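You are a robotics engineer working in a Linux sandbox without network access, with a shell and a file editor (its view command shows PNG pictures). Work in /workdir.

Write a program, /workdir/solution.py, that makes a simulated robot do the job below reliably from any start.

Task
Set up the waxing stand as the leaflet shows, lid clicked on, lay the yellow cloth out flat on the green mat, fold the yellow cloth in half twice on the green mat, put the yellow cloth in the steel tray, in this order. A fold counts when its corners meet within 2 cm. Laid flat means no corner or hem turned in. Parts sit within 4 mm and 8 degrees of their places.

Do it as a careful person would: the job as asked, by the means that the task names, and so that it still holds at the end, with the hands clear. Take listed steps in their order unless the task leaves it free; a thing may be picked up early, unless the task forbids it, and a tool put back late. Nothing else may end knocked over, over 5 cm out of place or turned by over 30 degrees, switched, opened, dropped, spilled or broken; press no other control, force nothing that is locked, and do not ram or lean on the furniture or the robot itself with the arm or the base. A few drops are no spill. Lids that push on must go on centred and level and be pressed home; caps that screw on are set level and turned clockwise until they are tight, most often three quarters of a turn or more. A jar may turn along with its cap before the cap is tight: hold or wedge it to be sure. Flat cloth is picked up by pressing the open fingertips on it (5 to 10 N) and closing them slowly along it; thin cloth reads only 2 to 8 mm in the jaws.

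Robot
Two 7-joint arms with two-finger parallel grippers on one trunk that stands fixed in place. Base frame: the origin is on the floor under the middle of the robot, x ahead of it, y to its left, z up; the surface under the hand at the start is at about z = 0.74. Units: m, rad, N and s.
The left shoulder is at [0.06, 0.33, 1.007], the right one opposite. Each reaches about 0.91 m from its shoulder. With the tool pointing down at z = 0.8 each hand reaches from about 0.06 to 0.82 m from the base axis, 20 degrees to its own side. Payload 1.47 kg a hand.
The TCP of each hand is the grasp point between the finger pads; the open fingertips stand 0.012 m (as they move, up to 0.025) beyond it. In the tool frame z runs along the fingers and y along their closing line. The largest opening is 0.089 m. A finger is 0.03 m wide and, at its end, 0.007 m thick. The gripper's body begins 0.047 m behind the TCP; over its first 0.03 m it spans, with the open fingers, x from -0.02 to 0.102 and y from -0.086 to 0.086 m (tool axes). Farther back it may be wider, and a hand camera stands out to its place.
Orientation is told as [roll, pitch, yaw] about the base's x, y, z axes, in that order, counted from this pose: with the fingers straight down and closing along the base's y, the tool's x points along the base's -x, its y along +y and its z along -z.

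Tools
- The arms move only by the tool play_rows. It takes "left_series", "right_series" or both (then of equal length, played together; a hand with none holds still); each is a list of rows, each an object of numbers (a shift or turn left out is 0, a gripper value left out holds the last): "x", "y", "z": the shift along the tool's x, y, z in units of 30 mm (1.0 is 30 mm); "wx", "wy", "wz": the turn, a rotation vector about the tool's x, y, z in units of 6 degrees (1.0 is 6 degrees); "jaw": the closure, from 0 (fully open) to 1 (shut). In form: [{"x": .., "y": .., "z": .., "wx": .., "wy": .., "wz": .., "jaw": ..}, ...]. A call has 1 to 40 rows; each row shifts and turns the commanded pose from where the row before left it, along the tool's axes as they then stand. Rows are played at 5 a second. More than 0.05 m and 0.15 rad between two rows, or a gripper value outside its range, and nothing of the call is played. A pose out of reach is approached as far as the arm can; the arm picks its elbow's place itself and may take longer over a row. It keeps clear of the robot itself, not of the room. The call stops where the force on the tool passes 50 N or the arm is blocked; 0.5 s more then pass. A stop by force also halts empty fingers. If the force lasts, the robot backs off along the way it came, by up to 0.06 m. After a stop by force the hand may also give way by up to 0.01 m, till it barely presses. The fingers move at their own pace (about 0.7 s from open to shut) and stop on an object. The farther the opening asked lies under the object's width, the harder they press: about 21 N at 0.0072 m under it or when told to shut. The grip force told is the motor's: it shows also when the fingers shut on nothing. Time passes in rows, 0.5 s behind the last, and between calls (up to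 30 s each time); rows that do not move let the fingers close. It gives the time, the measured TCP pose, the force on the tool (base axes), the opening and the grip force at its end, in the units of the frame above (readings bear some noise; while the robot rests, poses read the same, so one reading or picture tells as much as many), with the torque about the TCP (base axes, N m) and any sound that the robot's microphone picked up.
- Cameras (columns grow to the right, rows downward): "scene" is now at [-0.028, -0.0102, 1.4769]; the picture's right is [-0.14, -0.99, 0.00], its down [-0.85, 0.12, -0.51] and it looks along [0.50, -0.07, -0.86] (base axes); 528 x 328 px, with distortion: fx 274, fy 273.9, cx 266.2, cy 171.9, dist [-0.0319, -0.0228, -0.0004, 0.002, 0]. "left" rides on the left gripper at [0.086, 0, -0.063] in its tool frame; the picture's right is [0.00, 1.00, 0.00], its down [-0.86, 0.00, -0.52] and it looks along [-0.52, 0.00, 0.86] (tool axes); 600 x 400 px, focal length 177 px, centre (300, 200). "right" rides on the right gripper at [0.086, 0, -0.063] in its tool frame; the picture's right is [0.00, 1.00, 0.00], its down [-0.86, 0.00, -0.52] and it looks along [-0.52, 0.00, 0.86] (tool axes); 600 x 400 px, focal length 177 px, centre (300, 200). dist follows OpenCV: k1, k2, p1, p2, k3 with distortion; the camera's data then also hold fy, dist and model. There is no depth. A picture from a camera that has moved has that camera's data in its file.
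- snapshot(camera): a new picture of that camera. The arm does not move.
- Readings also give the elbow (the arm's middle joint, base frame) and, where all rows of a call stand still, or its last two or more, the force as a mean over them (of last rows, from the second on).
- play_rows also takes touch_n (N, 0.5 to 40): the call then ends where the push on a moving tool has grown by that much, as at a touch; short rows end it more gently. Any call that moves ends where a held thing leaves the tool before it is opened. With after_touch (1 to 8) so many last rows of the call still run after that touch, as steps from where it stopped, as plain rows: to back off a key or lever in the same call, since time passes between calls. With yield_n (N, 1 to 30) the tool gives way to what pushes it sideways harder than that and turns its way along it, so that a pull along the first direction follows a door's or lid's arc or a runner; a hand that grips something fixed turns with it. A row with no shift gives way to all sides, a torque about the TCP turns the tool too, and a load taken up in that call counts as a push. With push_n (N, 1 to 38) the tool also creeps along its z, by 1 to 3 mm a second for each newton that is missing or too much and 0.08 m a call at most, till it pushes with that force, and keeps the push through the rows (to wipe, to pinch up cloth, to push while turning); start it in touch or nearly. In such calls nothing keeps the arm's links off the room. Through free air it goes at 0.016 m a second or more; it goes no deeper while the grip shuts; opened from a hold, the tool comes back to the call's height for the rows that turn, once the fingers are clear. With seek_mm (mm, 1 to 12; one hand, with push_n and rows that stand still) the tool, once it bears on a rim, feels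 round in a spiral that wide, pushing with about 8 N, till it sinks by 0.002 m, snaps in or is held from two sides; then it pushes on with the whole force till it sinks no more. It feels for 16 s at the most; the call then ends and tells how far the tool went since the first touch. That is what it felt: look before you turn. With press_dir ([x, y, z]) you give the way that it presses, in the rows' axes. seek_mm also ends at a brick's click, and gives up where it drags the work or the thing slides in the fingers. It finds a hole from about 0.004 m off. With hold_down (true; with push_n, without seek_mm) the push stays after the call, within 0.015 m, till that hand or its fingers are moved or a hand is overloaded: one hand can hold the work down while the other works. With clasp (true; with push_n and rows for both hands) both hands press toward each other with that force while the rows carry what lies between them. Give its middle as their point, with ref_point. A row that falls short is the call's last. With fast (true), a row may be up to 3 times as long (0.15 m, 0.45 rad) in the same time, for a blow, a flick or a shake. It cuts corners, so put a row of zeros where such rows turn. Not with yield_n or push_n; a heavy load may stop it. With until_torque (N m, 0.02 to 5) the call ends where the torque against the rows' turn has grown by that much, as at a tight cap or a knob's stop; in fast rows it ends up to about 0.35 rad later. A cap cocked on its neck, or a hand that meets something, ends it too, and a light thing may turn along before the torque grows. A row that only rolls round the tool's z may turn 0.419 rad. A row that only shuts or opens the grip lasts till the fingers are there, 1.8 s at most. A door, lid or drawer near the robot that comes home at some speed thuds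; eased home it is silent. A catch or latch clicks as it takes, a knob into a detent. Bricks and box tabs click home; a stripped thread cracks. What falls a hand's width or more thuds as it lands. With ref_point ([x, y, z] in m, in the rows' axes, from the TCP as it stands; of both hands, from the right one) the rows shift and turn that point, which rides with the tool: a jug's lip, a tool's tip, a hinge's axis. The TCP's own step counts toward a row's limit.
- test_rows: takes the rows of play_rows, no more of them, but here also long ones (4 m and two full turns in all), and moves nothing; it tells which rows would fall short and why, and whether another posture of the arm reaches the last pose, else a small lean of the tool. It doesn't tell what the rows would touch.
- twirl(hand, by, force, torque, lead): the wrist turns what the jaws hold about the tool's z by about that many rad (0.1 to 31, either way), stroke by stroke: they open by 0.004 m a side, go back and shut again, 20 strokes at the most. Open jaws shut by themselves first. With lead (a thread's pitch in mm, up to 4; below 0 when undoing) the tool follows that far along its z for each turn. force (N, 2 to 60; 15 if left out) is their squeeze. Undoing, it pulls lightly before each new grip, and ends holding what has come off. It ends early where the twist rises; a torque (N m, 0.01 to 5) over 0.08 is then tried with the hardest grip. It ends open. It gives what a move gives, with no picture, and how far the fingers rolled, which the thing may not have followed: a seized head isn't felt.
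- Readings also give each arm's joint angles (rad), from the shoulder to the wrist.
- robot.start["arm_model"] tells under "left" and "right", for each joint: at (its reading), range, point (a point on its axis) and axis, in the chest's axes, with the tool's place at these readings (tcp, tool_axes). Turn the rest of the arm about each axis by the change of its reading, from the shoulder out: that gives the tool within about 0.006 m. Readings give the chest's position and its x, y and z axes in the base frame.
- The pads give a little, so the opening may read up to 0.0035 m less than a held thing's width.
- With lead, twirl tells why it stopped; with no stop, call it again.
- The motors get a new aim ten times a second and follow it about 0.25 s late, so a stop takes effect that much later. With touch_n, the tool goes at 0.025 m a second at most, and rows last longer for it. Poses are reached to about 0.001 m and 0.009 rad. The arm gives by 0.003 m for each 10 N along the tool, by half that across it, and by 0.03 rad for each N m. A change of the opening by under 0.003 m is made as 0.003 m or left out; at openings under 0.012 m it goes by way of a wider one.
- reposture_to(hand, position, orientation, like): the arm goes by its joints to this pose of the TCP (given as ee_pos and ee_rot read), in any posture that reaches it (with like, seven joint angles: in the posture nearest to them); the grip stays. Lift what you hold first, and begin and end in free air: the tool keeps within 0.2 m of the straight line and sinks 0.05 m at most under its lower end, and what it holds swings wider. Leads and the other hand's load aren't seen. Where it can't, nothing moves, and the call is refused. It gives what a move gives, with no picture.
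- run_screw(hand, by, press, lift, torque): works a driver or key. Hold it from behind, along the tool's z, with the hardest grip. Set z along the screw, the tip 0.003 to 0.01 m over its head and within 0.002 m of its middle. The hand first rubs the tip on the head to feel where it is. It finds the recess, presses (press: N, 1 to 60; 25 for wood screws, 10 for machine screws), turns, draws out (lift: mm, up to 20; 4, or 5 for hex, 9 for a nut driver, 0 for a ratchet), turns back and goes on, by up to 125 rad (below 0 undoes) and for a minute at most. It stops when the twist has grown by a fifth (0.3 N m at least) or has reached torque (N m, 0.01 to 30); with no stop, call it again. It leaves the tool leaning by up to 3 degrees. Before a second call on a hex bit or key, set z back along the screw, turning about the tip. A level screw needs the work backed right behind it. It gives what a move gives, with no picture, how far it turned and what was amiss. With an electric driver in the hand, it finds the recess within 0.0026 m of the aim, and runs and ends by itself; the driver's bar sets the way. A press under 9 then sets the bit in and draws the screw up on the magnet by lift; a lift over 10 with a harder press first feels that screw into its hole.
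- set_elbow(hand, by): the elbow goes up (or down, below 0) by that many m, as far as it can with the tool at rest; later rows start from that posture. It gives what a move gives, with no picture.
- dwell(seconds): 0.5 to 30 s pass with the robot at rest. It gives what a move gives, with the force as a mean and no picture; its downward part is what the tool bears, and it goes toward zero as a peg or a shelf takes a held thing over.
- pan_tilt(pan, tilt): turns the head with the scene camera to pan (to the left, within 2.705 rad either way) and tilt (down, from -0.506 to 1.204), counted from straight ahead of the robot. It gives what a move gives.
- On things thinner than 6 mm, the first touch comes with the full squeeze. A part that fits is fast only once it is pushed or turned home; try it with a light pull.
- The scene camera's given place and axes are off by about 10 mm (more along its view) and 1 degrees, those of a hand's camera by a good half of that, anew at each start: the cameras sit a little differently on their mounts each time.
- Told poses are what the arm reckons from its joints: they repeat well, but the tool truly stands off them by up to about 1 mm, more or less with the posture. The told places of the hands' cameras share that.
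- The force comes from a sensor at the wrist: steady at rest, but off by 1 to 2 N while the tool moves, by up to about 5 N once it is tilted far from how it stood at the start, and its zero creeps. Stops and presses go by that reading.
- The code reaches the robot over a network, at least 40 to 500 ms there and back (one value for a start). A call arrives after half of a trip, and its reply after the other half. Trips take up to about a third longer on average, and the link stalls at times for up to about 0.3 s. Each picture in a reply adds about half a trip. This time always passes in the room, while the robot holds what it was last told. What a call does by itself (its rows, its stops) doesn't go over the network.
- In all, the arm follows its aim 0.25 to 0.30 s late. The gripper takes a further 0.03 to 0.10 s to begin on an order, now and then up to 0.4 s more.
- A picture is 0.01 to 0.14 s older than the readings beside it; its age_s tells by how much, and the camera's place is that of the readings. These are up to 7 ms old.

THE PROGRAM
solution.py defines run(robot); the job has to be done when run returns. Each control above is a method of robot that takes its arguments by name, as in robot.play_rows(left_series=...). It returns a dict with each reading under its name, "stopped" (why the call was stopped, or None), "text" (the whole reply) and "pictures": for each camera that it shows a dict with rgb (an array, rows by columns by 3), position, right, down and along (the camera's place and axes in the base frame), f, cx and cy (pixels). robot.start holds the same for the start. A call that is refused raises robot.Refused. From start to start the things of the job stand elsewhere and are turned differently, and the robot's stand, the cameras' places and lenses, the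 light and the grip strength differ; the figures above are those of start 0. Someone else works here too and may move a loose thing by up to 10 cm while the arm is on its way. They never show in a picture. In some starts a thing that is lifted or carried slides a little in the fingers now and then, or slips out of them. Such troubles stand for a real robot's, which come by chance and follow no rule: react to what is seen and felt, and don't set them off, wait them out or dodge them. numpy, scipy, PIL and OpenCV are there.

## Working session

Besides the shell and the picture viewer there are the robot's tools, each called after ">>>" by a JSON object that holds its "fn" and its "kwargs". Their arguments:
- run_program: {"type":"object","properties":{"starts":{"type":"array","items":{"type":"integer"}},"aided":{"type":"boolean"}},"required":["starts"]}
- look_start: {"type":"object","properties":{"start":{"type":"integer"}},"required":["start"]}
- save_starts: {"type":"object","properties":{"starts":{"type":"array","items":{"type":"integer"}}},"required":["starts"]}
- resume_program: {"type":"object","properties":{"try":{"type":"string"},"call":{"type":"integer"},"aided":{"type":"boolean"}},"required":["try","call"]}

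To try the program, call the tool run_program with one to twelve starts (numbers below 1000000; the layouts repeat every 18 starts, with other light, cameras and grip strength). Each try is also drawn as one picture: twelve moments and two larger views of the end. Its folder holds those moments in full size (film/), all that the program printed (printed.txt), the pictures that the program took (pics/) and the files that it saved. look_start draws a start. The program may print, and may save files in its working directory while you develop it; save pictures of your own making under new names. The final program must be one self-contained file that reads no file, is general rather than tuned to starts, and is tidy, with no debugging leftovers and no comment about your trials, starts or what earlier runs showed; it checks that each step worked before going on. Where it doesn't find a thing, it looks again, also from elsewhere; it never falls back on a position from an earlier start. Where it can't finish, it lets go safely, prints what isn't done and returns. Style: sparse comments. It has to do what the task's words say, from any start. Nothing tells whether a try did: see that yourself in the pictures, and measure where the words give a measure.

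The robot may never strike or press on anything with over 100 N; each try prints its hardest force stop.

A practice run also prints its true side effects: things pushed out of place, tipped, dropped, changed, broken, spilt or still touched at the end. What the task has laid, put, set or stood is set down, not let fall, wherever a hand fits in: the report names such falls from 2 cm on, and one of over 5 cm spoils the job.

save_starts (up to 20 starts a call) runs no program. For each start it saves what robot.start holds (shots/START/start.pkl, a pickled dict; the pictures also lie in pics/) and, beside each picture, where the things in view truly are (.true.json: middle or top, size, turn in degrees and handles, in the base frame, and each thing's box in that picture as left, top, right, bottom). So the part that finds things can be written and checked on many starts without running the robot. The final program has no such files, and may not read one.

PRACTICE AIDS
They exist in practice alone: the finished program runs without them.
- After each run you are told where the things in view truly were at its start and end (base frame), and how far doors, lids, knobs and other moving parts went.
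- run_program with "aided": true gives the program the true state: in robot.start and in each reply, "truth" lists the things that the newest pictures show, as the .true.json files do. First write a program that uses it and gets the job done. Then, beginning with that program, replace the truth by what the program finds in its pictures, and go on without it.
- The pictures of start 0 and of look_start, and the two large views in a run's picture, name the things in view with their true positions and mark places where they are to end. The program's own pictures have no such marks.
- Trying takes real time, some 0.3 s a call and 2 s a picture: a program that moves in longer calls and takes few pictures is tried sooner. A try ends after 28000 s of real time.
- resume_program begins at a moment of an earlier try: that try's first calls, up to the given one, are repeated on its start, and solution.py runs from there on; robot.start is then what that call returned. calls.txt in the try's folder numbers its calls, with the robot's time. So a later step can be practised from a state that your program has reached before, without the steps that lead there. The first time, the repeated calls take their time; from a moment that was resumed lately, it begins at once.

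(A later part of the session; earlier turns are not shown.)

View /workdir/v/a.png

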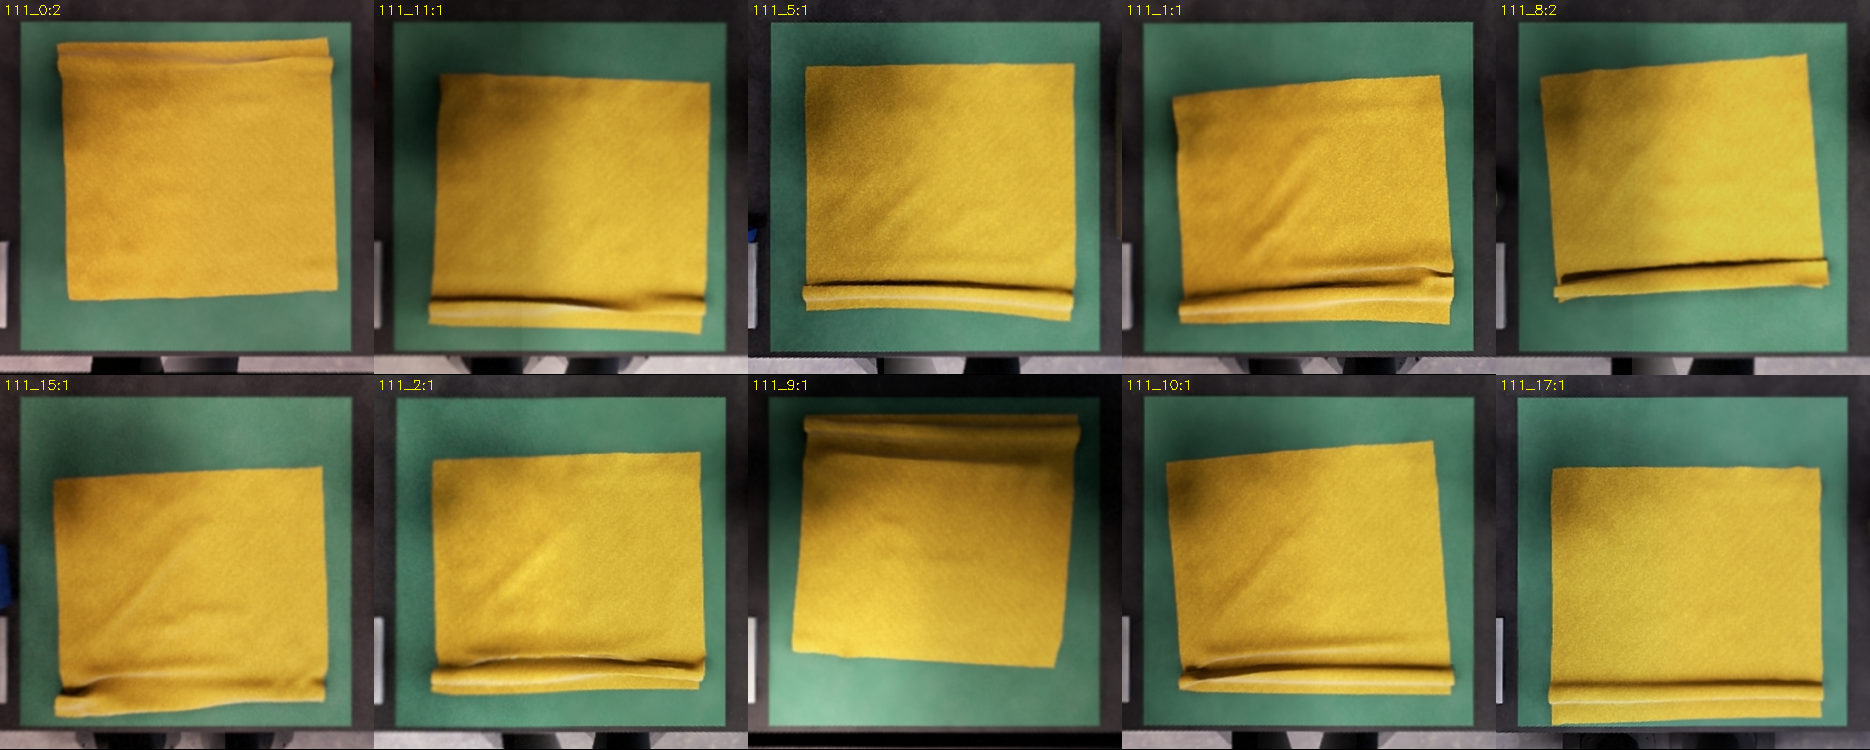

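```bash
cd /workdir; wc -l dev/*.py; cat dev/cloth.py | sed -n 1,420p
```

```text
    77 dev/base0.py
    21 dev/cal29.py
     6 dev/cam.py
   785 dev/cloth.py
   452 dev/cloth_v1.py
   736 dev/cloth_v10.py
   521 dev/cloth_v2.py
   548 dev/cloth_v3.py
   553 dev/cloth_v4.py
   637 dev/cloth_v5.py
   656 dev/cloth_v6.py
   686 dev/cloth_v7.py
   731 dev/cloth_v8.py
   709 dev/cloth_v9.py
   121 dev/dbg.py
    13 dev/lay.py
   105 dev/log.py
   224 dev/motion.py
    16 dev/off.py
     6 dev/run_cloth.py
    18 dev/run_exp.py
    10 dev/run_flat.py
    74 dev/run_pass.py
    23 dev/run_spread.py
     7 dev/run_stand.py
    20 dev/run_tail.py
     6 dev/run_var.py
     8 dev/run_x.py
   192 dev/site.py
   314 dev/stand.py
    17 dev/sum.py
    38 dev/t_cal.py
    21 dev/t_over.py
    22 dev/t_parts.py
    17 dev/t_tray.py
   232 dev/vision.py
  8622 total


CLOTH = 0.314
LYING = MAT_TOP + 0.002
SHUT = fingertip(0)
FLAP = 0.032
YAWS = {h: side * np.pi / 2 for h, side in SIDE.items()}
CORNERS = np.array([[1, -1], [1, 1], [-1, 1], [-1, -1]])


class Slipped(Trouble):
    pass


def across(v):
    return np.array([-v[1], v[0]])


def swung(pose, lean):
    """The pose leaned further about the shut fingertips."""
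    leaned = Pose(pose.p, pose.yaw, pose.lean + lean)
    return leaned.shifted(SHUT * (pose.R[:, 2] - leaned.R[:, 2]))


def hands_apart(poses, width=0.003):
    return clearance(poses['left'], width, hand_points(poses['right'], width))


class Silhouette:
    """The largest yellow patch around a point, as seen from above."""

    def __init__(self, views, centre, half, z=LYING, cell=0.001, least=0.35):
        plan = self.plan = Plan(centre - half, centre + half, cell)
        total = weights = 0
        for view in views:
            laid = plan.of(view, view.tone('yellow'), z)
            weight = np.isfinite(laid) / np.linalg.norm(level(plan.xy, z) - view.position, axis=-1) ** 8
            total, weights = total + weight * np.nan_to_num(laid), weights + weight
        image = cv2.GaussianBlur((total / np.maximum(weights, 1e-9)).astype(np.float32), (0, 0), 1)
        labels, count = ndimage.label(ndimage.binary_opening(image > least, iterations=2))
        self.mask = ndimage.binary_fill_holes(labels == 1 + np.argmax(np.bincount(labels.ravel(), minlength=2)[1:]))
        self.share = self.mask.sum() * (cell / CLOTH) ** 2
        if self:
            self.mask |= ndimage.binary_dilation(self.mask, iterations=4, mask=image > least)
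            edge = max(cv2.findContours(self.mask.astype(np.uint8), cv2.RETR_EXTERNAL, cv2.CHAIN_APPROX_NONE)[0], key=len)
            self.points, self.edge = plan.xy[self.mask], plan.xy[edge[:, 0, 1], edge[:, 0, 0]]
            self.centre = self.points.mean(0)
            self.whole = not (ndimage.binary_dilation(self.mask, iterations=2) & (weights == 0)).any()

    def __bool__(self):
        return bool(self.share > 0.03)

    def thickest(self):
        depth = ndimage.distance_transform_edt(self.mask)
        return self.plan.xy[np.unravel_index(depth.argmax(), depth.shape)]

    def tip(self, way, within=0.05):
        """The point that lies farthest that way, and the direction from it into the cloth."""
        reach = self.edge @ unit(way)
        tip = self.edge[reach > reach.max() - 0.0015]
        tip = tip[np.linalg.norm(tip - tip[len(tip) // 2], axis=1) < 0.02].mean(0)
        return tip, unit(self.points[np.linalg.norm(self.points - tip, axis=1) < within].mean(0) - tip)

    def crossing(self, point, way, within=0.02):
        """Where the outline is met from the point, going that way."""
        beside = self.edge[np.abs((self.edge - point) @ across(way)) < within]
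        reach = (beside - point) @ way
        return point + way * np.median(reach[reach > reach.max() - 0.03])

    def line(self, a, b, begin, end):
        """A straight fit to the outline beside that part of the way from a to b, as a point and a direction."""
        way = unit(b - a)
        along, off = (self.edge - a) @ way, (self.edge - a) @ across(way)
        use = (along > begin) & (along < end) & (np.abs(off) < 0.035)
        if use.sum() < 10:
            return a, way
        slope, offset = np.polyfit(along[use], off[use], 1)
        return a + offset * across(way), unit(way + slope * across(way))

    def corner(self, way, end=0.055):
        """Where the hems beside the tip would meet, and their directions from there, the clockwise one first."""
        tip, inward = self.tip(way)
        (p, u), (q, v) = (self.line(tip, tip + turned(inward, turn), 0.012, end) for turn in (-np.pi / 4, np.pi / 4))
        meet = p + u * ((q - p) @ across(v)) / min(u @ across(v), -0.3)
        return meet if np.linalg.norm(meet - tip) < 0.02 else tip, np.array([u, v])

    def covers(self, points):
        index = np.rint((points - self.plan.xy[0, 0]) / self.plan.cell).astype(int)
        return self.mask[tuple(np.clip(index, 0, np.array(self.mask.shape) - 1).T)]

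    def straight(self, corner, along, inward):
        """How far from the corner the outline keeps to that direction."""
        reach = np.arange(0.008, 0.15, 0.004)
        hem = corner + reach[:, None] * along
        return reach[np.argmin(np.r_[self.covers(hem + 0.004 * inward) & ~self.covers(hem - 0.004 * inward), False][:len(reach)] & (reach < reach[-1]))]

    def corners(self, yaw=0.0, begin=0.02, end=0.08):
        """The four tips, anticlockwise from the far right, and where the hems beside them would meet."""
        tips = np.array([self.tip(turned(way, yaw))[0] for way in CORNERS])
        meets = []
        for i, tip in enumerate(tips):
            (p, u), (q, v) = (self.line(tip, tips[(i + k) % 4], begin, end) for k in (1, -1))
            meet = p + u * ((q - p) @ across(v)) / np.copysign(max(abs(u @ across(v)), 0.3), u @ across(v))
            meets.append(meet if np.linalg.norm(meet - tip) < 0.04 else tip)
        return tips, np.array(meets)


class Pinch:
    """The pads land on two points; the second stays where it is, unless they are to meet half way."""

    def __init__(self, outer, inner, yaw=None, centred=False, lean=0.0, step=0.0):
        self.way, self.width = unit(inner - outer), np.linalg.norm(inner - outer)
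        self.middle, self.yaw, self.lean, self.step = (outer + inner) / 2, yaw, lean, step
        self.shift = 0 if centred else self.width / 2

    @staticmethod
    def around(point, way, width, yaw=None):
        return Pinch(point - width / 2 * way, point + width / 2 * way, yaw, centred=True)

    @staticmethod
    def inside(point, inward, begin, end, yaw=None, centred=False, lean=0.0, step=0.0):
        return Pinch(point + begin * inward, point + end * inward, yaw, centred, lean, step)


class Cloth:
    """Handles the cloth with both hands."""

    def __init__(self, site):
        self.site, self.body = site, site.body
        self.tray, self.whereabouts, self.landed, self.pinched, self.slack = None, None, {}, {}, 0.0
        self.end = 1 if site.mat[0] < 0.46 else -1
        self.centre = site.mat[:2] + [np.interp(site.mat[0], (0.42, 0.58), (0.015, -0.015)), -0.008]

    def spot(self, ahead, aside, z):
        return at(self.centre + [ahead, aside], z)

    def aside(self, hand):
        side = SIDE[hand]
        y = side * max(0.42, side * self.centre[1] + 0.42)
        self.site.travel(hand, Pose([0.36, y, 1.05], side * 1.6), floor=0.92)

    def look_at(self, hand, point, yaw):
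        view = self.site.look_from(hand, at(point, MAT_TOP + 0.24), yaw, jaw=1, behind=0.05)
        return Silhouette([view], np.asarray(point[:2]), 0.2)

    def survey(self):
        """Both hands look at their halves of the mat."""
        mat = self.site.mat
        for hand in HANDS:
            self.site.unwind(hand)
        self.bring({h: Pose(at(mat[:2] + [0.05 - 0.1 * mat[0], side * 0.16], 0.945), side * np.pi / 2, (0, -side * 0.18))
                    for h, side in SIDE.items()}, jaw=1)
        seen = Silhouette([self.site.look(h) for h in HANDS], mat[:2], 0.25)
        if seen:
            self.whereabouts = seen.centre
            tips, meets = seen.corners()
            log('survey', round(seen.share, 3), seen.whole, 'blunt', (np.linalg.norm(tips - meets, axis=1) * 1000).round(), 'sides', (np.linalg.norm(tips - np.roll(tips, -1, 0), axis=1) * 1000).round()); cloth_truth(); show(seen, *tips, *meets)
        return seen

    def bring(self, poses, jaw=None, floor=0.81):
        """Takes empty hands to their poses; together if the way is clear."""
        site, body = self.site, self.body
        if len(poses) == 2:
            routes = {h: [drawn_in(h, p.raised(max(p.p[2], floor))) for p in (body.aim[h], goal)] + [goal] for h, goal in poses.items()}
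            tracks, cloud = body.steps(routes, 0.05), site.cloud()
            if all(hands_apart(dict(zip(tracks, pair)), 0.06) > 0.015 and
                   all(site.room(p, 0.06, cloud) > 0.008 and stretch(h, p) > 0.135 for h, p in zip(tracks, pair))
                   for pair in zip(*tracks.values())) and body.follow(routes, jaw=jaw, rest=2):
                return [site.tuck(h) for h in poses]
        for hand in sorted(poses, key=lambda h: -site.room(poses[h], OPENING, site.other_hand(h))):
            if not site.travel(hand, poses[hand], floor, jaw.get(hand) if isinstance(jaw, dict) else jaw):
                site.travel(hand, poses[hand], floor + 0.05)

    @staticmethod
    def touching(hand, point, yaw, width, z, least=0.0):
        """The pose that has the fingertips' lowest edge at the point, leaning across the jaws if the reach needs it."""
        way = heading(yaw) * np.sign(np.cos(yaw - azimuth(hand, point)))
        if stretch(hand, Pose(at(point, z + SHUT), yaw)) < 0.17:
            way = -way
        for lean in np.arange(least, 0.7, 0.02):
            pose = Pose(at(point, z), yaw, lean * way)
            low = fingertip(width) * pose.R[:, 2] - 0.015 * at(way * np.cos(lean) * min(0.7, 8 * lean), np.sin(lean))
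            pose = pose.shifted(-low)
            if 0.17 < stretch(hand, pose) and stretch(hand, pose.shifted(0.04 * UP)) < ARM_SPAN:
                break
        return pose

    def pinch_pose(self, hand, pinch, z, cloud):
        options = []
        for turn in (-np.pi / 2, np.pi / 2):
            yaw = own_yaw(hand, pinch.middle, bearing(pinch.way) + turn)
            pose = self.touching(hand, pinch.middle, yaw, pinch.width, z, pinch.lean)
            pose = swung(pose, pinch.step / (pinch.width + 0.007) * pinch.way)
            wish = self.body.aim[hand].yaw if pinch.yaw is None else pinch.yaw
            cost = strain(hand, pose) + abs(yaw - wish) * (0.2 if pinch.yaw is None else 2)
            options.append((cost + 500 * max(0, 0.01 - self.site.room(pose, pinch.width, cloud)), turn, pose))
        return min(options)[2]

    def press(self, poses, jaws, push):
        """Sets the fingertips down on the cloth."""
        body = self.body
        self.bring({h: p.shifted(0.04 * UP) for h, p in poses.items()}, {h: jaws[h] for h in poses})
        if any(np.linalg.norm(body.aim[h].p[:2] - p.p[:2]) > 0.02 for h, p in poses.items()):
            raise Slipped('the hand does not get to the cloth')
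        body.follow({h: [p] for h, p in poses.items()}, step=0.02, rest=1)
        self.bear(jaws, push)

    def bear(self, jaws, push):
        for _ in range(3):
            self.slide({h: self.body.aim[h] for h in jaws}, {h: [jaw] * 5 for h, jaw in jaws.items()}, push)
            if all(self.body.force(h)[2] > push / 2 for h in jaws):
                break

    def slide(self, goals, jaws, push):
        """Moves the hands along the table and their jaws through the given closures, pressing all the while."""
        body, series = self.body, {}
        for hand, goal in goals.items():
            rows = body.rows_through([body.aim[hand].toward(goal, t) for t in np.linspace(0, 1, len(jaws[hand]) + 1)])
            series[hand + '_series'] = [dict(row, jaw=float(j)) for row, j in zip(rows + [{}] * 2, np.pad(jaws[hand], (0, 2), 'edge'))]
        way = {'press_dir': [float(v) for v in -body.aim[hand].R[2]]} if len(goals) == 1 else {}
        body.call('play_rows', **series, push_n=push, **way)
        body.aim.update({h: body.pose(h) for h in goals})

    def drag(self, shifts, jaws, push):
        self.slide({h: self.body.aim[h].shifted(at(shift, 0)) for h, shift in shifts.items()}, jaws, push)

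    def imbalance(self, hand):
        """Where the load lies between the pads, from -1 to 1 along the tool's y."""
        body, R = self.body, self.body.aim[hand].R
        force, torque = body.force(hand) @ R, np.array(body.state[hand + '_torque']) @ R
        return float(np.clip((torque[0] + SHUT * force[1]) / min(force[2], -1) / (body.width(hand) / 2 + 0.0035), -1, 1))

    def level_pads(self, jaws, push):
        """Rocks the hands till both pads bear: one that only hovers doesn't take the cloth along."""
        aim = self.body.aim
        for gain in (0.022, 0.018, 0.018, 0.015, 0.015):
            off = {h: self.imbalance(h) for h in jaws}
            log('  imbalance', np.array(list(off.values())).round(2), [self.body.force(h)[2] for h in jaws])
            if max(map(abs, off.values())) < 0.25:
                break
            self.slide({h: swung(aim[h], gain * o * abs(o) ** 0.5 * aim[h].R[:2, 1]) for h, o in off.items()},
                       {h: [j] * 2 for h, j in jaws.items()}, push)

    def rise(self, hands, by=0.04, **options):
        self.body.follow({h: [drawn_in(h, self.body.aim[h].shifted(by * UP))] for h in hands}, step=0.02, **options)

    def pinch(self, pinches, push=9, top=LYING, **options):
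        """Pinches up the cloth and lifts it a little; tells whether each of the hands has it."""
        poses, cloud = {}, self.site.cloud()
        for hand, pinch in pinches.items():
            other = [self.site.other_hand(hand)] * (len(pinches) == 1) + [hand_points(p, pinch.width) for p in poses.values()]
            poses[hand] = self.pinch_pose(hand, pinch, top + 0.004, np.concatenate([cloud] + other))
        if len(poses) == 2 and hands_apart(poses, pinch.width) < 0.008:
            log('too close')
            return False
        self.press(poses, {h: jaw_for(p.width) for h, p in pinches.items()}, push)
        return self.gather(pinches, push, **options)

    def close(self, pinches, push):
        jaws = {h: jaw_for(p.width) for h, p in pinches.items()}
        if not any(p.step for p in pinches.values()):
            self.level_pads(jaws, push)
        self.landed.update({h: self.body.aim[h] for h in pinches})
        self.drag({h: p.shift * p.way for h, p in pinches.items()}, {h: np.linspace(j, 1, 9)[1:] for h, j in jaws.items()}, push)
        for hand in [h for h in pinches if self.body.width(h) > 0.012]:
            self.site.tuck(hand)
            self.drag({hand: np.zeros(2)}, {hand: np.linspace(jaw_for(self.body.width(hand)), 1, 7)[1:]}, push)
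        self.pinched.update({h: self.body.aim[h] for h in pinches})
        log('pinched', [(self.body.aim[h].p, self.body.aim[h].lean.round(2), self.body.width(h)) for h in pinches])
        for _ in range(2):
            self.rise(pinches, 0.012, jaw=1, rest=2)
            if all(self.body.width(h) < 0.004 for h in pinches):
                break
        log('lifted', [self.body.width(h) for h in pinches]); cloth_truth()

    def close_again(self, pinches, push):
        """Lets the pinched ridge stand and gathers more cloth into it."""
        body, jaws = self.body, {h: jaw_for(p.width) for h, p in pinches.items()}
        goals = {h: self.landed[h].shifted(0.004 * UP) for h in pinches}
        body.follow({h: [body.aim[h]] * 2 + [p.raised(body.aim[h].p[2]), p] for h, p in goals.items()}, jaw=jaws, step=0.01)
        self.bear(jaws, push)
        self.close(pinches, push)

    def fingertips(self, hand):
        pose = self.pinched[hand]
        return (pose.p + SHUT * pose.R[:, 2])[:2]

    def gather(self, pinches, push, firm=0.0014):
        """Closes the pads along the cloth; a hand that has too little of it gathers more at the same place."""
        self.close(pinches, push)
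        for wider in (0.003, 0.006):
            weak = {h: Pinch.around(p.middle, p.way, p.width + wider) for h, p in pinches.items() if self.body.width(h) < firm}
            if weak:
                self.close_again(weak, push)
            firm = min(firm, 0.0014)
        return self.holding(*pinches)

    def holding(self, *hands):
        return all(self.body.width(h) > 0.001 for h in hands)

    def carry(self, routes, step=0.03, **options):
        body = self.body
        for leg in zip(*routes.values()):
            for _ in range(3):
                arrived = body.follow({h: [p] for h, p in zip(routes, leg)}, step=step, **options)
                if not self.holding(*routes):
                    raise Slipped('the cloth slipped out of the fingers')
                for hand in routes:
                    self.site.tuck(hand)
                if arrived:
                    break

    @staticmethod
    def held(hand, point, yaw):
        return reaching(hand, point, yaw, most=1.2)

    def let_go(self, *hands, away=(0, 0)):
        self.body.grip(hands, [jaw_for(0.06)] * 3)
        self.body.follow({h: [drawn_in(h, self.body.aim[h].shifted(at(away, z))) for z in (0.03, 0.09)] for h in hands}, step=0.02)

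    def find(self):
        """Looks for the cloth with the head; gives a point on it."""
        site = self.site
        site.park(*HANDS)
        for pan, tilt in ((-0.35, 0.95), (0, 1.0), (-0.7, 0.9), (0.4, 0.9)):
            self.body.call('pan_tilt', pan=pan, tilt=tilt)
            seen = Silhouette([site.look('scene')], site.mat[:2] + [0, -0.1], 0.55, TABLE + 0.025, 0.004, 0.5)
            if seen.share > 0.06:
                return seen.thickest()
        raise Trouble('the yellow cloth is not to be seen')

    def view_heap(self, z=TABLE + 0.015):
        """Finds the cloth, and the tray too if the cloth lies at it."""
        site, point = self.site, self.find() if self.whereabouts is None else self.whereabouts
        for attempt in range(4):
            view = site.look_from('right', at(point, 1.08 + 0.03 * attempt), jaw=1, behind=0.06)
            if self.tray is None or self.over_rim(point)[0] < 0.03:
                self.tray = next(iter(TRAY.search([view], point - 0.12, point + 0.12)), self.tray)
            seen = Silhouette([view], point, 0.27, z, least=0.45)
            if seen and seen.whole and self.tray is not None:
                break
            point = seen.centre if seen else self.find()
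        if not seen or self.tray is None:
            raise Trouble(f'the {"steel tray" if seen else "yellow cloth"} is not to be seen')
        self.whereabouts = seen.centre
        return seen

    def over_rim(self, point):
        """How far the point lies outside the tray's rim, and the way along the rim there."""
        local = turned(point - self.tray[:2], -self.tray[2])
        return np.abs(local).max() - 0.109, heading(self.tray[2] + np.pi / 2 * (abs(local[0]) > abs(local[1])))

    def take_tip(self, favoured=(0, 0)):
        """Takes the cloth with the right hand by the tip that sticks out most; gives the way from there into it."""
        def merit(tip):
            reach = np.linalg.norm(tip - SHOULDER['right'][:2])
            return np.linalg.norm(tip - middle) + tip @ favoured - 3 * max(0, reach - 0.74, 0.3 - reach)

        for attempt in range(5):
            seen = self.view_heap()
            middle = self.tray[:2] if self.over_rim(seen.centre)[0] < 0 else seen.centre
            tip, inward = max((seen.tip(heading(a), 0.06) for a in np.arange(0, 6.2, np.pi / 12)), key=lambda t: merit(t[0]))
            place = tip + (0.038 + 0.01 * attempt) * inward
            outside, along = self.over_rim(place)
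            if abs(outside) > 0.04:
                place, along = place + 0.005 * inward, turned(inward, np.pi / 4)
            log('heap', self.tray, tip, inward, place, outside, seen.whole); show(seen, tip, place)
            yaw = -1.45 * np.pi - wrap(np.pi / 2 - bearing(inward))
            if self.pinch({'right': Pinch.around(place, along, 0.044, yaw)}, top=TABLE + 0.03, firm=0.0018):
                return inward
            self.let_go('right')
        raise Trouble('the cloth could not be picked up')

    def trail(self, yaw):
        """Lets the cloth hang from the right hand and draws it out over the mat to the right; gives where its tail will be."""
        here, ahead = self.body.aim['right'], np.interp(self.centre[0], (0.4, 0.65), (0.04, -0.1))
        start, end = self.spot(ahead, 0.13, 1.19), self.spot(ahead, -0.35, 0.84)
        over = at((here.p + start) / 2 if here.p[1] > self.centre[1] - 0.2 or here.p[2] > 0.82 else here.p, start[2])
        yaw = np.clip(wrap(yaw + np.pi) - np.pi, azimuth('right', start) - 5.9, azimuth('right', end) - 0.25)
        log('trail', round(here.yaw, 2), round(yaw, 2))
        self.carry({'right': [self.held('right', over, here.yaw), self.held('right', start, yaw)]}, step=0.04)
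        self.body.call('dwell', seconds=4)
        self.carry({'right': [self.held('right', p, yaw) for p in np.linspace(start - 0.06 * UP, end, 4)]}, step=0.04)
        log('trailed'); cloth_truth()
        self.whereabouts = end[:2] + [0, 0.18]
        return end[:2] + [0.02, 0.31]

    def corner_pinch(self, hand, seen, way, end, flap, turn=0.0, least=0.0):
        """A pinch on the side hem by a corner, its ridge along the hem between the hands; None unless the corner lies open."""
        if not seen:
            return None
        corner, hems = seen.corner(way)
        along, inward = hems[::SIDE[hand] * end]
        lengths = seen.straight(corner, along, inward), seen.straight(corner, inward, along)
        clean = abs(along @ inward) < (0.22 if least else 0.35) and lengths[0] > 1.5 * least and lengths[1] > least
        log('tip', corner, along, inward, clean, [round(1000 * v) for v in lengths]); show(seen, corner)
        point = corner + flap * along + 0.013 * inward
        if clean and np.linalg.norm(point - SHOULDER[hand][:2]) < 0.77:
            return Pinch.around(point, along, 0.039, YAWS[hand] + turn)
        return None

    def pair(self, ahead, z, gap, yaws):
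        return {h: [self.held(h, self.spot(ahead, side * gap / 2, z), yaws[h])] for h, side in SIDE.items()}

    def tension(self):
        return (self.body.force('right') - self.body.force('left'))[1] / 2

    def hang(self, ahead, depth, apart, yaws):
        """Lifts the cloth till it hangs taut between the hands; gives their height and distance."""
        body, top = self.body, MAT_TOP + SHUT + depth + 0.015
        here = {h: body.aim[h] for h in HANDS}
        gap = np.clip(np.linalg.norm(here['left'].p - here['right'].p) - 0.015, 0.265, apart)
        there = self.pair(ahead, top, gap, yaws)
        for turn in (0.5, 1, 0):
            half = {h: self.held(h, (here[h].p + there[h][0].p) / 2 + 0.03 * UP, here[h].toward(there[h][0], turn).yaw) for h in HANDS}
            room = min(hands_apart(dict(zip(HANDS, pair))) for pair in zip(*body.steps({h: [half[h]] + there[h] for h in HANDS}, 0.05).values()))
            if room > 0.004:
                break
        else:
            raise Slipped('the hands are in the way of each other')
```

```bash
cd /workdir; sed -n 420,800p dev/cloth.py
```

```text
            raise Slipped('the hands are in the way of each other')
        self.carry({h: [half[h]] + there[h] for h in HANDS}, rest=2)
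        slack, trace = self.tension(), []
        while gap < apart - 0.001:
            gap = min(apart, gap + 0.009)
            self.carry(self.pair(ahead, top, gap, yaws), rest=2)
            trace.append(round(self.tension() - slack, 1))
            if self.tension() > slack + 1.2:
                gap -= 0.005
                break
        log('hanging', round(gap, 3), 'room', round(room, 3), round(slack, 1), trace); cloth_truth()
        return top, gap

    def lay(self, begin, end, depth, apart, yaws, roll=0.0):
        begin, end = np.clip([begin, end], 0.23 - self.centre[0], [0.88, 0.9] - self.centre[0])
        top, gap = self.hang(begin, depth, apart, yaws)
        if roll:
            rolled = self.pair(begin + 0.12 * roll, top, gap, yaws)
            self.carry({h: [drawn_in(h, swung(p, [roll, 0]))] for h, (p,) in rolled.items()}, rest=4); cloth_truth('rolled')
            self.carry(self.pair(begin, top, gap, yaws))
        for share in (0, 0.5, 1):
            self.carry(self.pair(begin + share * (end - begin), top - 0.025 + share * (0.85 - top), gap, yaws))
        log('laid'); cloth_truth()
        return gap

    def open_up(self, regrip):
        """From any state to lying roughly open: one corner trails, the next two hang from the diagonal."""
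        end, turn = self.end, self.end * np.pi / 4
        self.aside('left')
        inward = self.take_tip()
        if regrip:
            self.trail(self.body.aim['right'].yaw)
            self.let_go('right', away=(0, -0.04))
            inward = self.take_tip((0, 1))
        face_up = self.body.aim['right'].yaw + np.pi / 2 - bearing(inward)
        for twist, last in ((1.3, False), (0.9, False), (1.6, True)):
            seen = self.look_at('left', self.trail(face_up + twist), np.pi / 2)
            pinch = self.corner_pinch('left', seen, [0, 1], end, 0.047, turn, 0.05)
            if seen and last and not pinch:
                tip, inward = seen.tip([0, 1])
                pinch = Pinch.around(tip + 0.04 * inward, turned(inward, -turn), 0.04, np.pi / 2 + turn)
            if pinch and self.pinch({'left': pinch}):
                break
            self.aside('left')
        else:
            return False
        yaws = {'left': np.pi / 2 + turn, 'right': self.body.aim['right'].yaw}
        self.lay(0.19 * end, -0.11 * end, 0.26, 0.36, yaws, 0.8 * (end < 0))
        self.let_go('right', away=(-0.01 * end, -0.07))
        seen = self.look_at('right', self.spot(0.07 * end, -0.02, 0), turn - np.pi / 2); cloth_truth('kite')
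        pinch = self.corner_pinch('right', seen, [end, -0.3], end, 0.047, turn, 0.04)
        return bool(pinch) and self.pinch({'right': pinch}) and self.lay_back()

    def lay_back(self):
        """Lays the hanging cloth down so that its free hem, which comes out clean, lies ready to be taken."""
        end = self.end
        gap = self.lay(0.21 * end, -0.09 * end, CLOTH - 0.04, CLOTH - 0.03, YAWS)
        self.carry(self.pair(-0.14 * end, 0.785, gap, YAWS))
        self.let_go(*HANDS, away=(-0.01 * end, 0))
        return True

    def take_hem(self, seen, end):
        pinches = {h: self.corner_pinch(h, seen, [end, side], end, FLAP) for h, side in SIDE.items()}
        return (all(pinches.values()) and seen.share > 0.6 and
                abs(np.linalg.norm(pinches['left'].middle - pinches['right'].middle) - CLOTH + 0.026) < 0.03 and self.pinch(pinches))

    def turn_round(self, seen):
        return self.take_hem(seen, -self.end) and self.lay_back()

    def spread(self, seen, kind=0):
        """Lays the cloth down from the corners of a clean hem, the flap beyond the pinches pointing outward."""
        if not self.take_hem(seen, self.end):
            return False
        outward, nearer = np.array([self.end, 0]), np.interp(self.centre[0], (0.58, 0.62), (0, 0.012))
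        stop = self.end * (CLOTH / 2 - FLAP - 0.03) - nearer
        gap = self.lay(-0.2 * self.end - nearer, stop - 0.04 * self.end, CLOTH - FLAP - 0.004, CLOTH - 0.008, YAWS)
        low = {h: self.touching(h, self.spot(stop, side * gap / 2, 0)[:2], YAWS[h], 0, LYING + 0.003) for h, side in SIDE.items()}
        path = [((0.01, 0.024, 0.6), (-0.016, 0.014, 0.6), (-0.034, 0.002, 0.6), (-0.004, 0, 0)),
                ((0.01, 0.02, 0), (-0.016, 0.011, 0), (-0.034, 0, 0), (-0.004, 0, 0)),
                ((0.008, 0.03, 0.9), (-0.014, 0.014, 0.9), (-0.026, 0, 0), (-0.004, 0, 0)),
                ((0.008, 0.03, 0.9), (-0.006, 0.014, 0.9), (-0.018, 0, 0))][kind]
        for share in np.arange(1, 0, -0.04):
            routes = {h: [swung(p, share * lean * outward).shifted(at(on * outward, z)) for on, z, lean in path] for h, p in low.items()}
            if all(stretch(h, p) < ARM_SPAN for h in HANDS for p in routes[h]):
                break
        log('landing share', round(share, 2))
        self.carry(routes, step=0.01)
        refresh('left'); cloth_truth('landed')
        jaw = self.unpinch(outward, 0.05)
        self.drag({h: (0.012 - path[-1][0]) * outward + [0, side * 0.005] for h, side in SIDE.items()}, {h: [jaw] * 4 for h in HANDS}, 7)
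        self.rise(HANDS)
        return True

    def unpinch(self, outward=np.zeros(2), width=0.068, push=7):
        """Opens the pads along the cloth, so that they draw the ridges flat; only the outward ones move, if there are such."""
        self.bear({h: 1 for h in HANDS}, push)
        for begin, opening in ((0, 0.02), (0.02, width)):
            jaws = np.linspace(jaw_for(max(begin, 0.012)), jaw_for(opening), 8 if begin else 5)
            self.drag({h: outward * (opening - begin) / 2 for h in HANDS}, {h: jaws for h in HANDS}, push)
            if not begin:
                self.level_pads({h: jaws[-1] for h in HANDS}, push)
        return jaws[-1]

    def iron(self, point, outward, by, push=8, width=0.044):
        """Draws out a ridge behind the hem at that point, between the pads of one hand."""
        pinch, cloud = Pinch.inside(point, -outward, 0.008, 0.008 + width), self.site.cloud()
        hand = min(HANDS, key=lambda h: abs(np.linalg.norm(point - SHOULDER[h][:2]) - 0.48))
        pose = self.pinch_pose(hand, pinch, LYING + 0.004, cloud)
        if clearance(pose.shifted(0.04 * UP), OPENING, self.site.other_hand(hand)) < 0.03:
            self.aside(HANDS[hand == 'left'])
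        self.press({hand: pose}, {hand: jaw_for(width)}, push)
        self.level_pads({hand: jaw_for(width)}, push)
        self.drag({hand: outward * by / 2}, {hand: np.linspace(jaw_for(width), jaw_for(width + by), 7)[1:]}, push)
        self.rise([hand])

    def shortfall(self, seen, first):
        """Three points on the hem after that corner, by how much the cloth is too short there, and the way outward."""
        a, b = seen.corners()[1][[first, (first + 1) % 4]]
        outward = -across(unit(b - a))
        points = [seen.crossing(p, outward, 0.01) for p in np.linspace(a + 0.06 * (b - a), b + 0.06 * (a - b), 3)]
        return points, np.array([CLOTH - (p - seen.crossing(p, -outward, 0.01)) @ outward for p in points]), outward

    def smooth(self, seen):
        """Draws out the hem that was held wherever the cloth falls short of its length."""
        tried = np.zeros(3)
        while seen.share > 0.9 and tried.sum() < 4:
            points, short, outward = self.shortfall(seen, 1 - self.end)
            due = short - 0.008 * tried
            worst = due.argmax()
            log('short', (short * 1000).round(), worst)
            if due[worst] < 0.006 or short.max() > 0.04:
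                break
            self.iron(points[worst], outward, np.clip(short[worst] + 0.01, 0.016, 0.036))
            tried[worst] += 1
            seen = self.survey(); stage('iron')
        return seen

    def hem_lengths(self, hand, way, outward):
        """How long the hem is from the pinch on, that way and the other way."""
        view, point, lengths = self.site.look(hand), self.fingertips(hand), []
        for sign in (1, -1):
            seen = Silhouette([view], point + sign * 0.115 * way - 0.02 * outward, 0.08)
            lengths.append(np.linalg.norm(seen.tip(outward + sign * way)[0] - point) if seen else np.nan)
        log('  lengths', hand, (np.array(lengths) * 1000).round()); cloth_truth()
        return lengths

    def parted_evenly(self, way):
        """Whether the pinches have the cloth by its middle; if not, they are undone."""
        outward = unit(self.fingertips('left') - self.fingertips('right'))
        lengths = [self.hem_lengths(h, way, side * outward) for h, side in SIDE.items()]
        if not any(abs(a - b) > 0.017 + self.slack or a + b < 0.262 - self.slack for a, b in lengths):
            return True
        self.body.follow({h: [self.pinched[h].shifted(0.003 * UP)] for h in HANDS}, step=0.01)
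        self.unpinch()
        self.rise(HANDS)
        return False

    def fold(self, way, end):
        """Lifts the cloth by the line between the hands and lays both halves down together, going that way."""
        body, top = self.body, CLOTH / 2 + 0.011
        shift = end - np.mean([self.fingertips(h) for h in HANDS], 0)
        for xy, z, rest in (((0, 0), top, 0), (shift - 0.19 * way, top, 3), (shift - 0.16 * way, top - 0.035, 0), (shift, 0.005, 0)):
            self.carry({h: [self.leaning(h, p.shifted(at(xy, z)))] for h, p in self.pinched.items()}, step=0.02, rest=rest)
            if rest: refresh('right'); cloth_truth('hang')
        body.grip(HANDS, [jaw_for(0.02)])
        if not body.follow({h: [self.leaning(h, body.aim[h].shifted(at(0.04 * way, z))) for z in (0, 0.05)] for h in HANDS}, step=0.012):
            self.rise(HANDS)

    @staticmethod
    def leaning(hand, pose):
        way = pose.R[:2, 0] * np.sign(pose.R[:2, 0] @ heading(azimuth(hand, pose.p)))
        for lean in np.arange(0, 0.6, 0.02):
            if stretch(hand, swung(pose, lean * way)) < ARM_SPAN:
                break
        return swung(pose, lean * way)

    def fold_once(self, seen, width=0.038):
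        """Takes the side hems by their middles; what the cloth lacks in length is mostly in the hem that was held."""
        meets, middles = seen.corners()[1], {}
        for hand, (far, near) in (('left', meets[[1, 2]]), ('right', meets[[0, 3]])):
            middles[hand] = (far + near) / 2 + 0.3 * self.end * (CLOTH * unit(far - near) - (far - near))
        left = unit(middles['left'] - middles['right'])
        ahead = -across(left)
        pinches = {h: Pinch.around(seen.crossing(middles[h], side * left) - side * 0.012 * left, ahead, width, side * np.pi / 2)
                   for h, side in SIDE.items()}
        if not (self.pinch(pinches) and self.parted_evenly(ahead)):
            return False
        self.fold(ahead, self.centre + [np.interp(self.centre[0], (0.42, 0.55), (0.12, 0.02)), 0])
        return True

    @staticmethod
    def on_edge(hand, point, inward, lean, width, z=LYING):
        """The pose that has the fingertips' outer edge over the point; with a lean, that edge is the lowest."""
        middle = at(point + 0.015 * np.cos(lean) * inward, z + 0.015 * abs(np.sin(lean)))
        pose = Pose(middle, own_yaw(hand, point, bearing(inward)), lean * inward)
        return pose.shifted(-fingertip(width) * pose.R[:, 2])

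    def fold_again(self, seen, width=0.035, back=0.01):
        """Pads take only the layer they bear on: they push the upper hem back and then rock onto the lower one."""
        body, jaws = self.body, {h: jaw_for(width) for h in HANDS}
        meets = seen.corners(begin=0.015, end=0.07)[1]
        hem, fold = (meets[2] + meets[3]) / 2, (meets[0] + meets[1]) / 2
        left = unit(meets[1] + meets[2] - meets[0] - meets[3])
        ahead = -across(left)
        hem, fold = seen.crossing(hem, -ahead), seen.crossing(fold, ahead)
        near, far = HANDS if fold[1] < 0 and fold[0] > 0.6 or fold[1] < -0.15 else HANDS[::-1]
        poses = {near: self.on_edge(near, hem - 0.003 * ahead, ahead, -0.05, width, LYING + 0.004)}
        for lean in np.arange(0.1, -0.5, -0.02):
            poses[far] = self.on_edge(far, fold + np.interp(lean, (-0.1, 0.1), (0.015, -0.004)) * ahead, -ahead, lean, width, LYING + 0.005)
            if stretch(far, poses[far].shifted(0.04 * UP)) < ARM_SPAN:
                break
        log('fold 2', hem, fold, near, lean, hands_apart(poses, width))
        for hand in (near, far):
            self.press({hand: poses[hand]}, {hand: jaws[hand]}, 6)
            self.level_pads({hand: jaws[hand]}, 6)
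            for by, leans in ((back, (-0.05, -0.05)), (0, (-0.05, 0.15)), (0, (0.15, 0.4))) * (hand == near):
                a, b = (self.on_edge(near, hem + k * by * ahead, ahead, lean, width) for k, lean in enumerate(leans))
                here = body.aim[near]
                self.slide({near: Pose(here.p + b.p - a.p, here.yaw, here.lean + b.lean - a.lean)}, {near: [jaws[near]] * 5}, 6)
        refresh(near); stage('rocked')
        self.bear(jaws, 6)
        pinches = {h: Pinch.around(p, left, width) for h, p in ((near, hem), (far, fold))}
        if not (self.gather(pinches, 7) and self.parted_evenly(left)):
            return False
        self.fold(-left, (hem + fold) / 2 - 0.06 * left)
        return True

    def find_tray(self):
        site, near = self.site, self.tray[:2]
        for height, within in ((1.06, 0.13), (1.14, 0.25)):
            view = site.look_from('right', at(near, height), jaw=1, behind=0.06)
            for self.tray in TRAY.search([view], near - within, near + within):
                log('tray', self.tray, TRAY.last, [(t['centre'], t['yaw']) for t in true('steel tray')])
                return
        raise Trouble('the steel tray is not to be seen')

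    def take_fold(self, seen, deep):
        """Takes the folded cloth across the middle of its last fold; gives the way from there into it."""
        meets = seen.corners(begin=0.015, end=0.07)[1]
        fold, hem = (meets[0] + meets[3]) / 2, (meets[1] + meets[2]) / 2
        inward = unit(hem - fold)
        fold = seen.crossing(fold, -inward)
        log('stow', fold, hem)
        if not self.pinch({'right': Pinch.inside(fold, inward, -0.012, deep, -np.pi, step=0.004)}, push=7, top=LYING + 0.004, firm=0):
            raise Slipped('the folded cloth is not in the fingers')
        return inward

    def draw(self, end, way, yaw, path):
        """Draws the cloth by its fold up to that point and sets it down."""
        for back, z in path + [(0, 0.012)]:
            self.carry({'right': [self.held('right', at(end - back * way, MAT_TOP + SHUT + z), yaw)]}, step=0.015)
        self.body.grip(['right'], [jaw_for(0.02)])
        self.body.go('right', drawn_in('right', self.body.aim['right'].shifted(at(0.005 * way, 0.06))), step=0.012)
        return True

    def settle(self, seen):
        """A short pull on the fold lets the layers slide into line."""
        way = -self.take_fold(seen, 0.031)
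        return self.draw(self.fingertips('right') + 0.08 * way, way, self.body.aim['right'].yaw, [(0.065, 0.045), (0.015, 0.035)])

    def stow(self, seen, deep):
        """Draws the folded cloth over the rim into the tray."""
        inward = self.take_fold(seen, deep)
        turn = wrap(self.tray[2] - bearing(inward), np.pi / 2)
        way, self.whereabouts = -turned(inward, turn), self.tray[:2]
        return self.draw(self.tray[:2] + (CLOTH / 4 - 0.018) * way, way, self.body.aim['right'].yaw + turn,
                         [(0.2, 0.05), (0.14, 0.055), (0.02, 0.045)])

    def put_down(self):
        """Lays whatever the hands still hold onto the mat."""
        body = self.body
        hands = [h for h in HANDS if self.holding(h) and body.width(h) < 0.015]
        if all(body.aim[h].p[2] < 0.82 for h in hands):
            return self.let_go(*HANDS)
        for hand in HANDS:
            if hand not in hands:
                self.aside(hand)
        if hands:
            middle = np.mean([body.aim[h].p for h in hands], 0)
            body.follow({h: [self.held(h, body.aim[h].p - middle + self.spot(0.05, 0, z), body.aim[h].yaw) for z in (max(middle[2], 0.9), 0.8)]
                         for h in hands}, step=0.03)
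            self.let_go(*hands)

    @staticmethod
    def outline(seen, **options):
        """The sides' lengths, from the far one anticlockwise, and how blunt each tip is."""
        tips, meets = seen.corners(**options)
        return np.linalg.norm(meets - np.roll(meets, -1, 0), axis=1), np.linalg.norm(tips - meets, axis=1)

    def on_mat(self, seen):
        return np.abs(turned(seen.edge - self.site.mat[:2], -self.site.mat[2])).max() < MAT_SIDE / 2 + 0.01

    def is_flat(self, seen):
        if seen.share < 0.955 - 3 * self.slack:
            return False
        short, blunt = [self.shortfall(seen, first)[1] for first in (0, 1)], self.outline(seen)[1]
        log('flat?', round(seen.share, 3), (blunt * 1000).round(), (np.array(short) * 1000).round(), self.on_mat(seen))
        return blunt.max() < 0.0105 + self.slack / 2 and np.max(short) < 0.013 + self.slack and self.on_mat(seen)

    def is_folded(self, seen, times, spare=0.0):
        """Layers that miss each other make the outline larger, by half of what they miss by."""
        if not seen:
            return False
        over = self.outline(seen, begin=0.015, end=0.07)[0] - [CLOTH / times, CLOTH / 2] * 2
        log('STAGE over', (over * 1000).round(), round(seen.share, 3))
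        return -0.015 < over.min() and over.max() < (0.014, 0.012)[times - 1] + self.slack + spare and seen.share < (0.532, 0.27)[times - 1] + 2 * (self.slack + spare)

    def attempt(self, step, *args):
        if self.body.state['clock'] > LIMIT[0]: raise Trouble('time')
        try:
            if step(*args):
                return True
            log('STAGE missed', step.__name__)
        except Slipped as e:
            log('STAGE slipped', step.__name__, e)
        self.put_down()
        return False

    def lay_out(self, seen):
        """Opens the cloth up till it lies flat."""
        for count in range(8):
            if not (seen and (count % 3 or not count and seen.share > 0.8) and self.attempt(self.turn_round, seen)):
                self.attempt(self.open_up, bool(seen) and seen.share < 0.7 and count % 2 == 0)
            seen = self.survey(); stage('rough')
            spread = self.attempt(self.spread, seen)
            seen = self.survey(); stage('spread')
            if spread:
                seen = self.smooth(seen)
            if self.is_flat(seen):
                return seen
            self.slack += 0.0005
        raise Trouble('the cloth could not be laid out flat')

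    def fold_twice(self, seen):
        """Gives the outline that is left, and whether it is that of the cloth folded twice."""
        for times, step in ((1, self.fold_once), (2, self.fold_again), (2, self.settle)):
            done = self.attempt(step, seen)
            seen = self.survey(); stage('fold%d' % times)
            if not (done and self.is_folded(seen, times, 0.012 * (step == self.fold_again))):
                return seen, False
        return seen, True

    def put_away(self, seen):
        """Gives the outline that is left, and whether it is that of the folded cloth in the tray."""
        self.aside('left')
        for deep in (0.031, 0.035, 0.039):
            self.find_tray()
            self.attempt(self.stow, seen, deep)
            seen = self.view_heap(LYING + 0.002); stage('tray')
            log('STAGE rim', round(1000 * max(self.over_rim(p)[0] for p in seen.edge[::10])))
            if max(self.over_rim(p)[0] for p in seen.edge[::10]) < 0:
                return seen, self.is_folded(seen, 2)
            if not self.is_folded(seen, 2):
                break
        return seen, False

    def finish(self):
        seen = None
        for _ in range(5):
            seen, done = self.fold_twice(self.lay_out(seen))
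            if done:
                seen, done = self.put_away(seen)
            if done:
                return
            self.slack += 0.001
        raise Trouble('the corners of the folded cloth do not meet')
```

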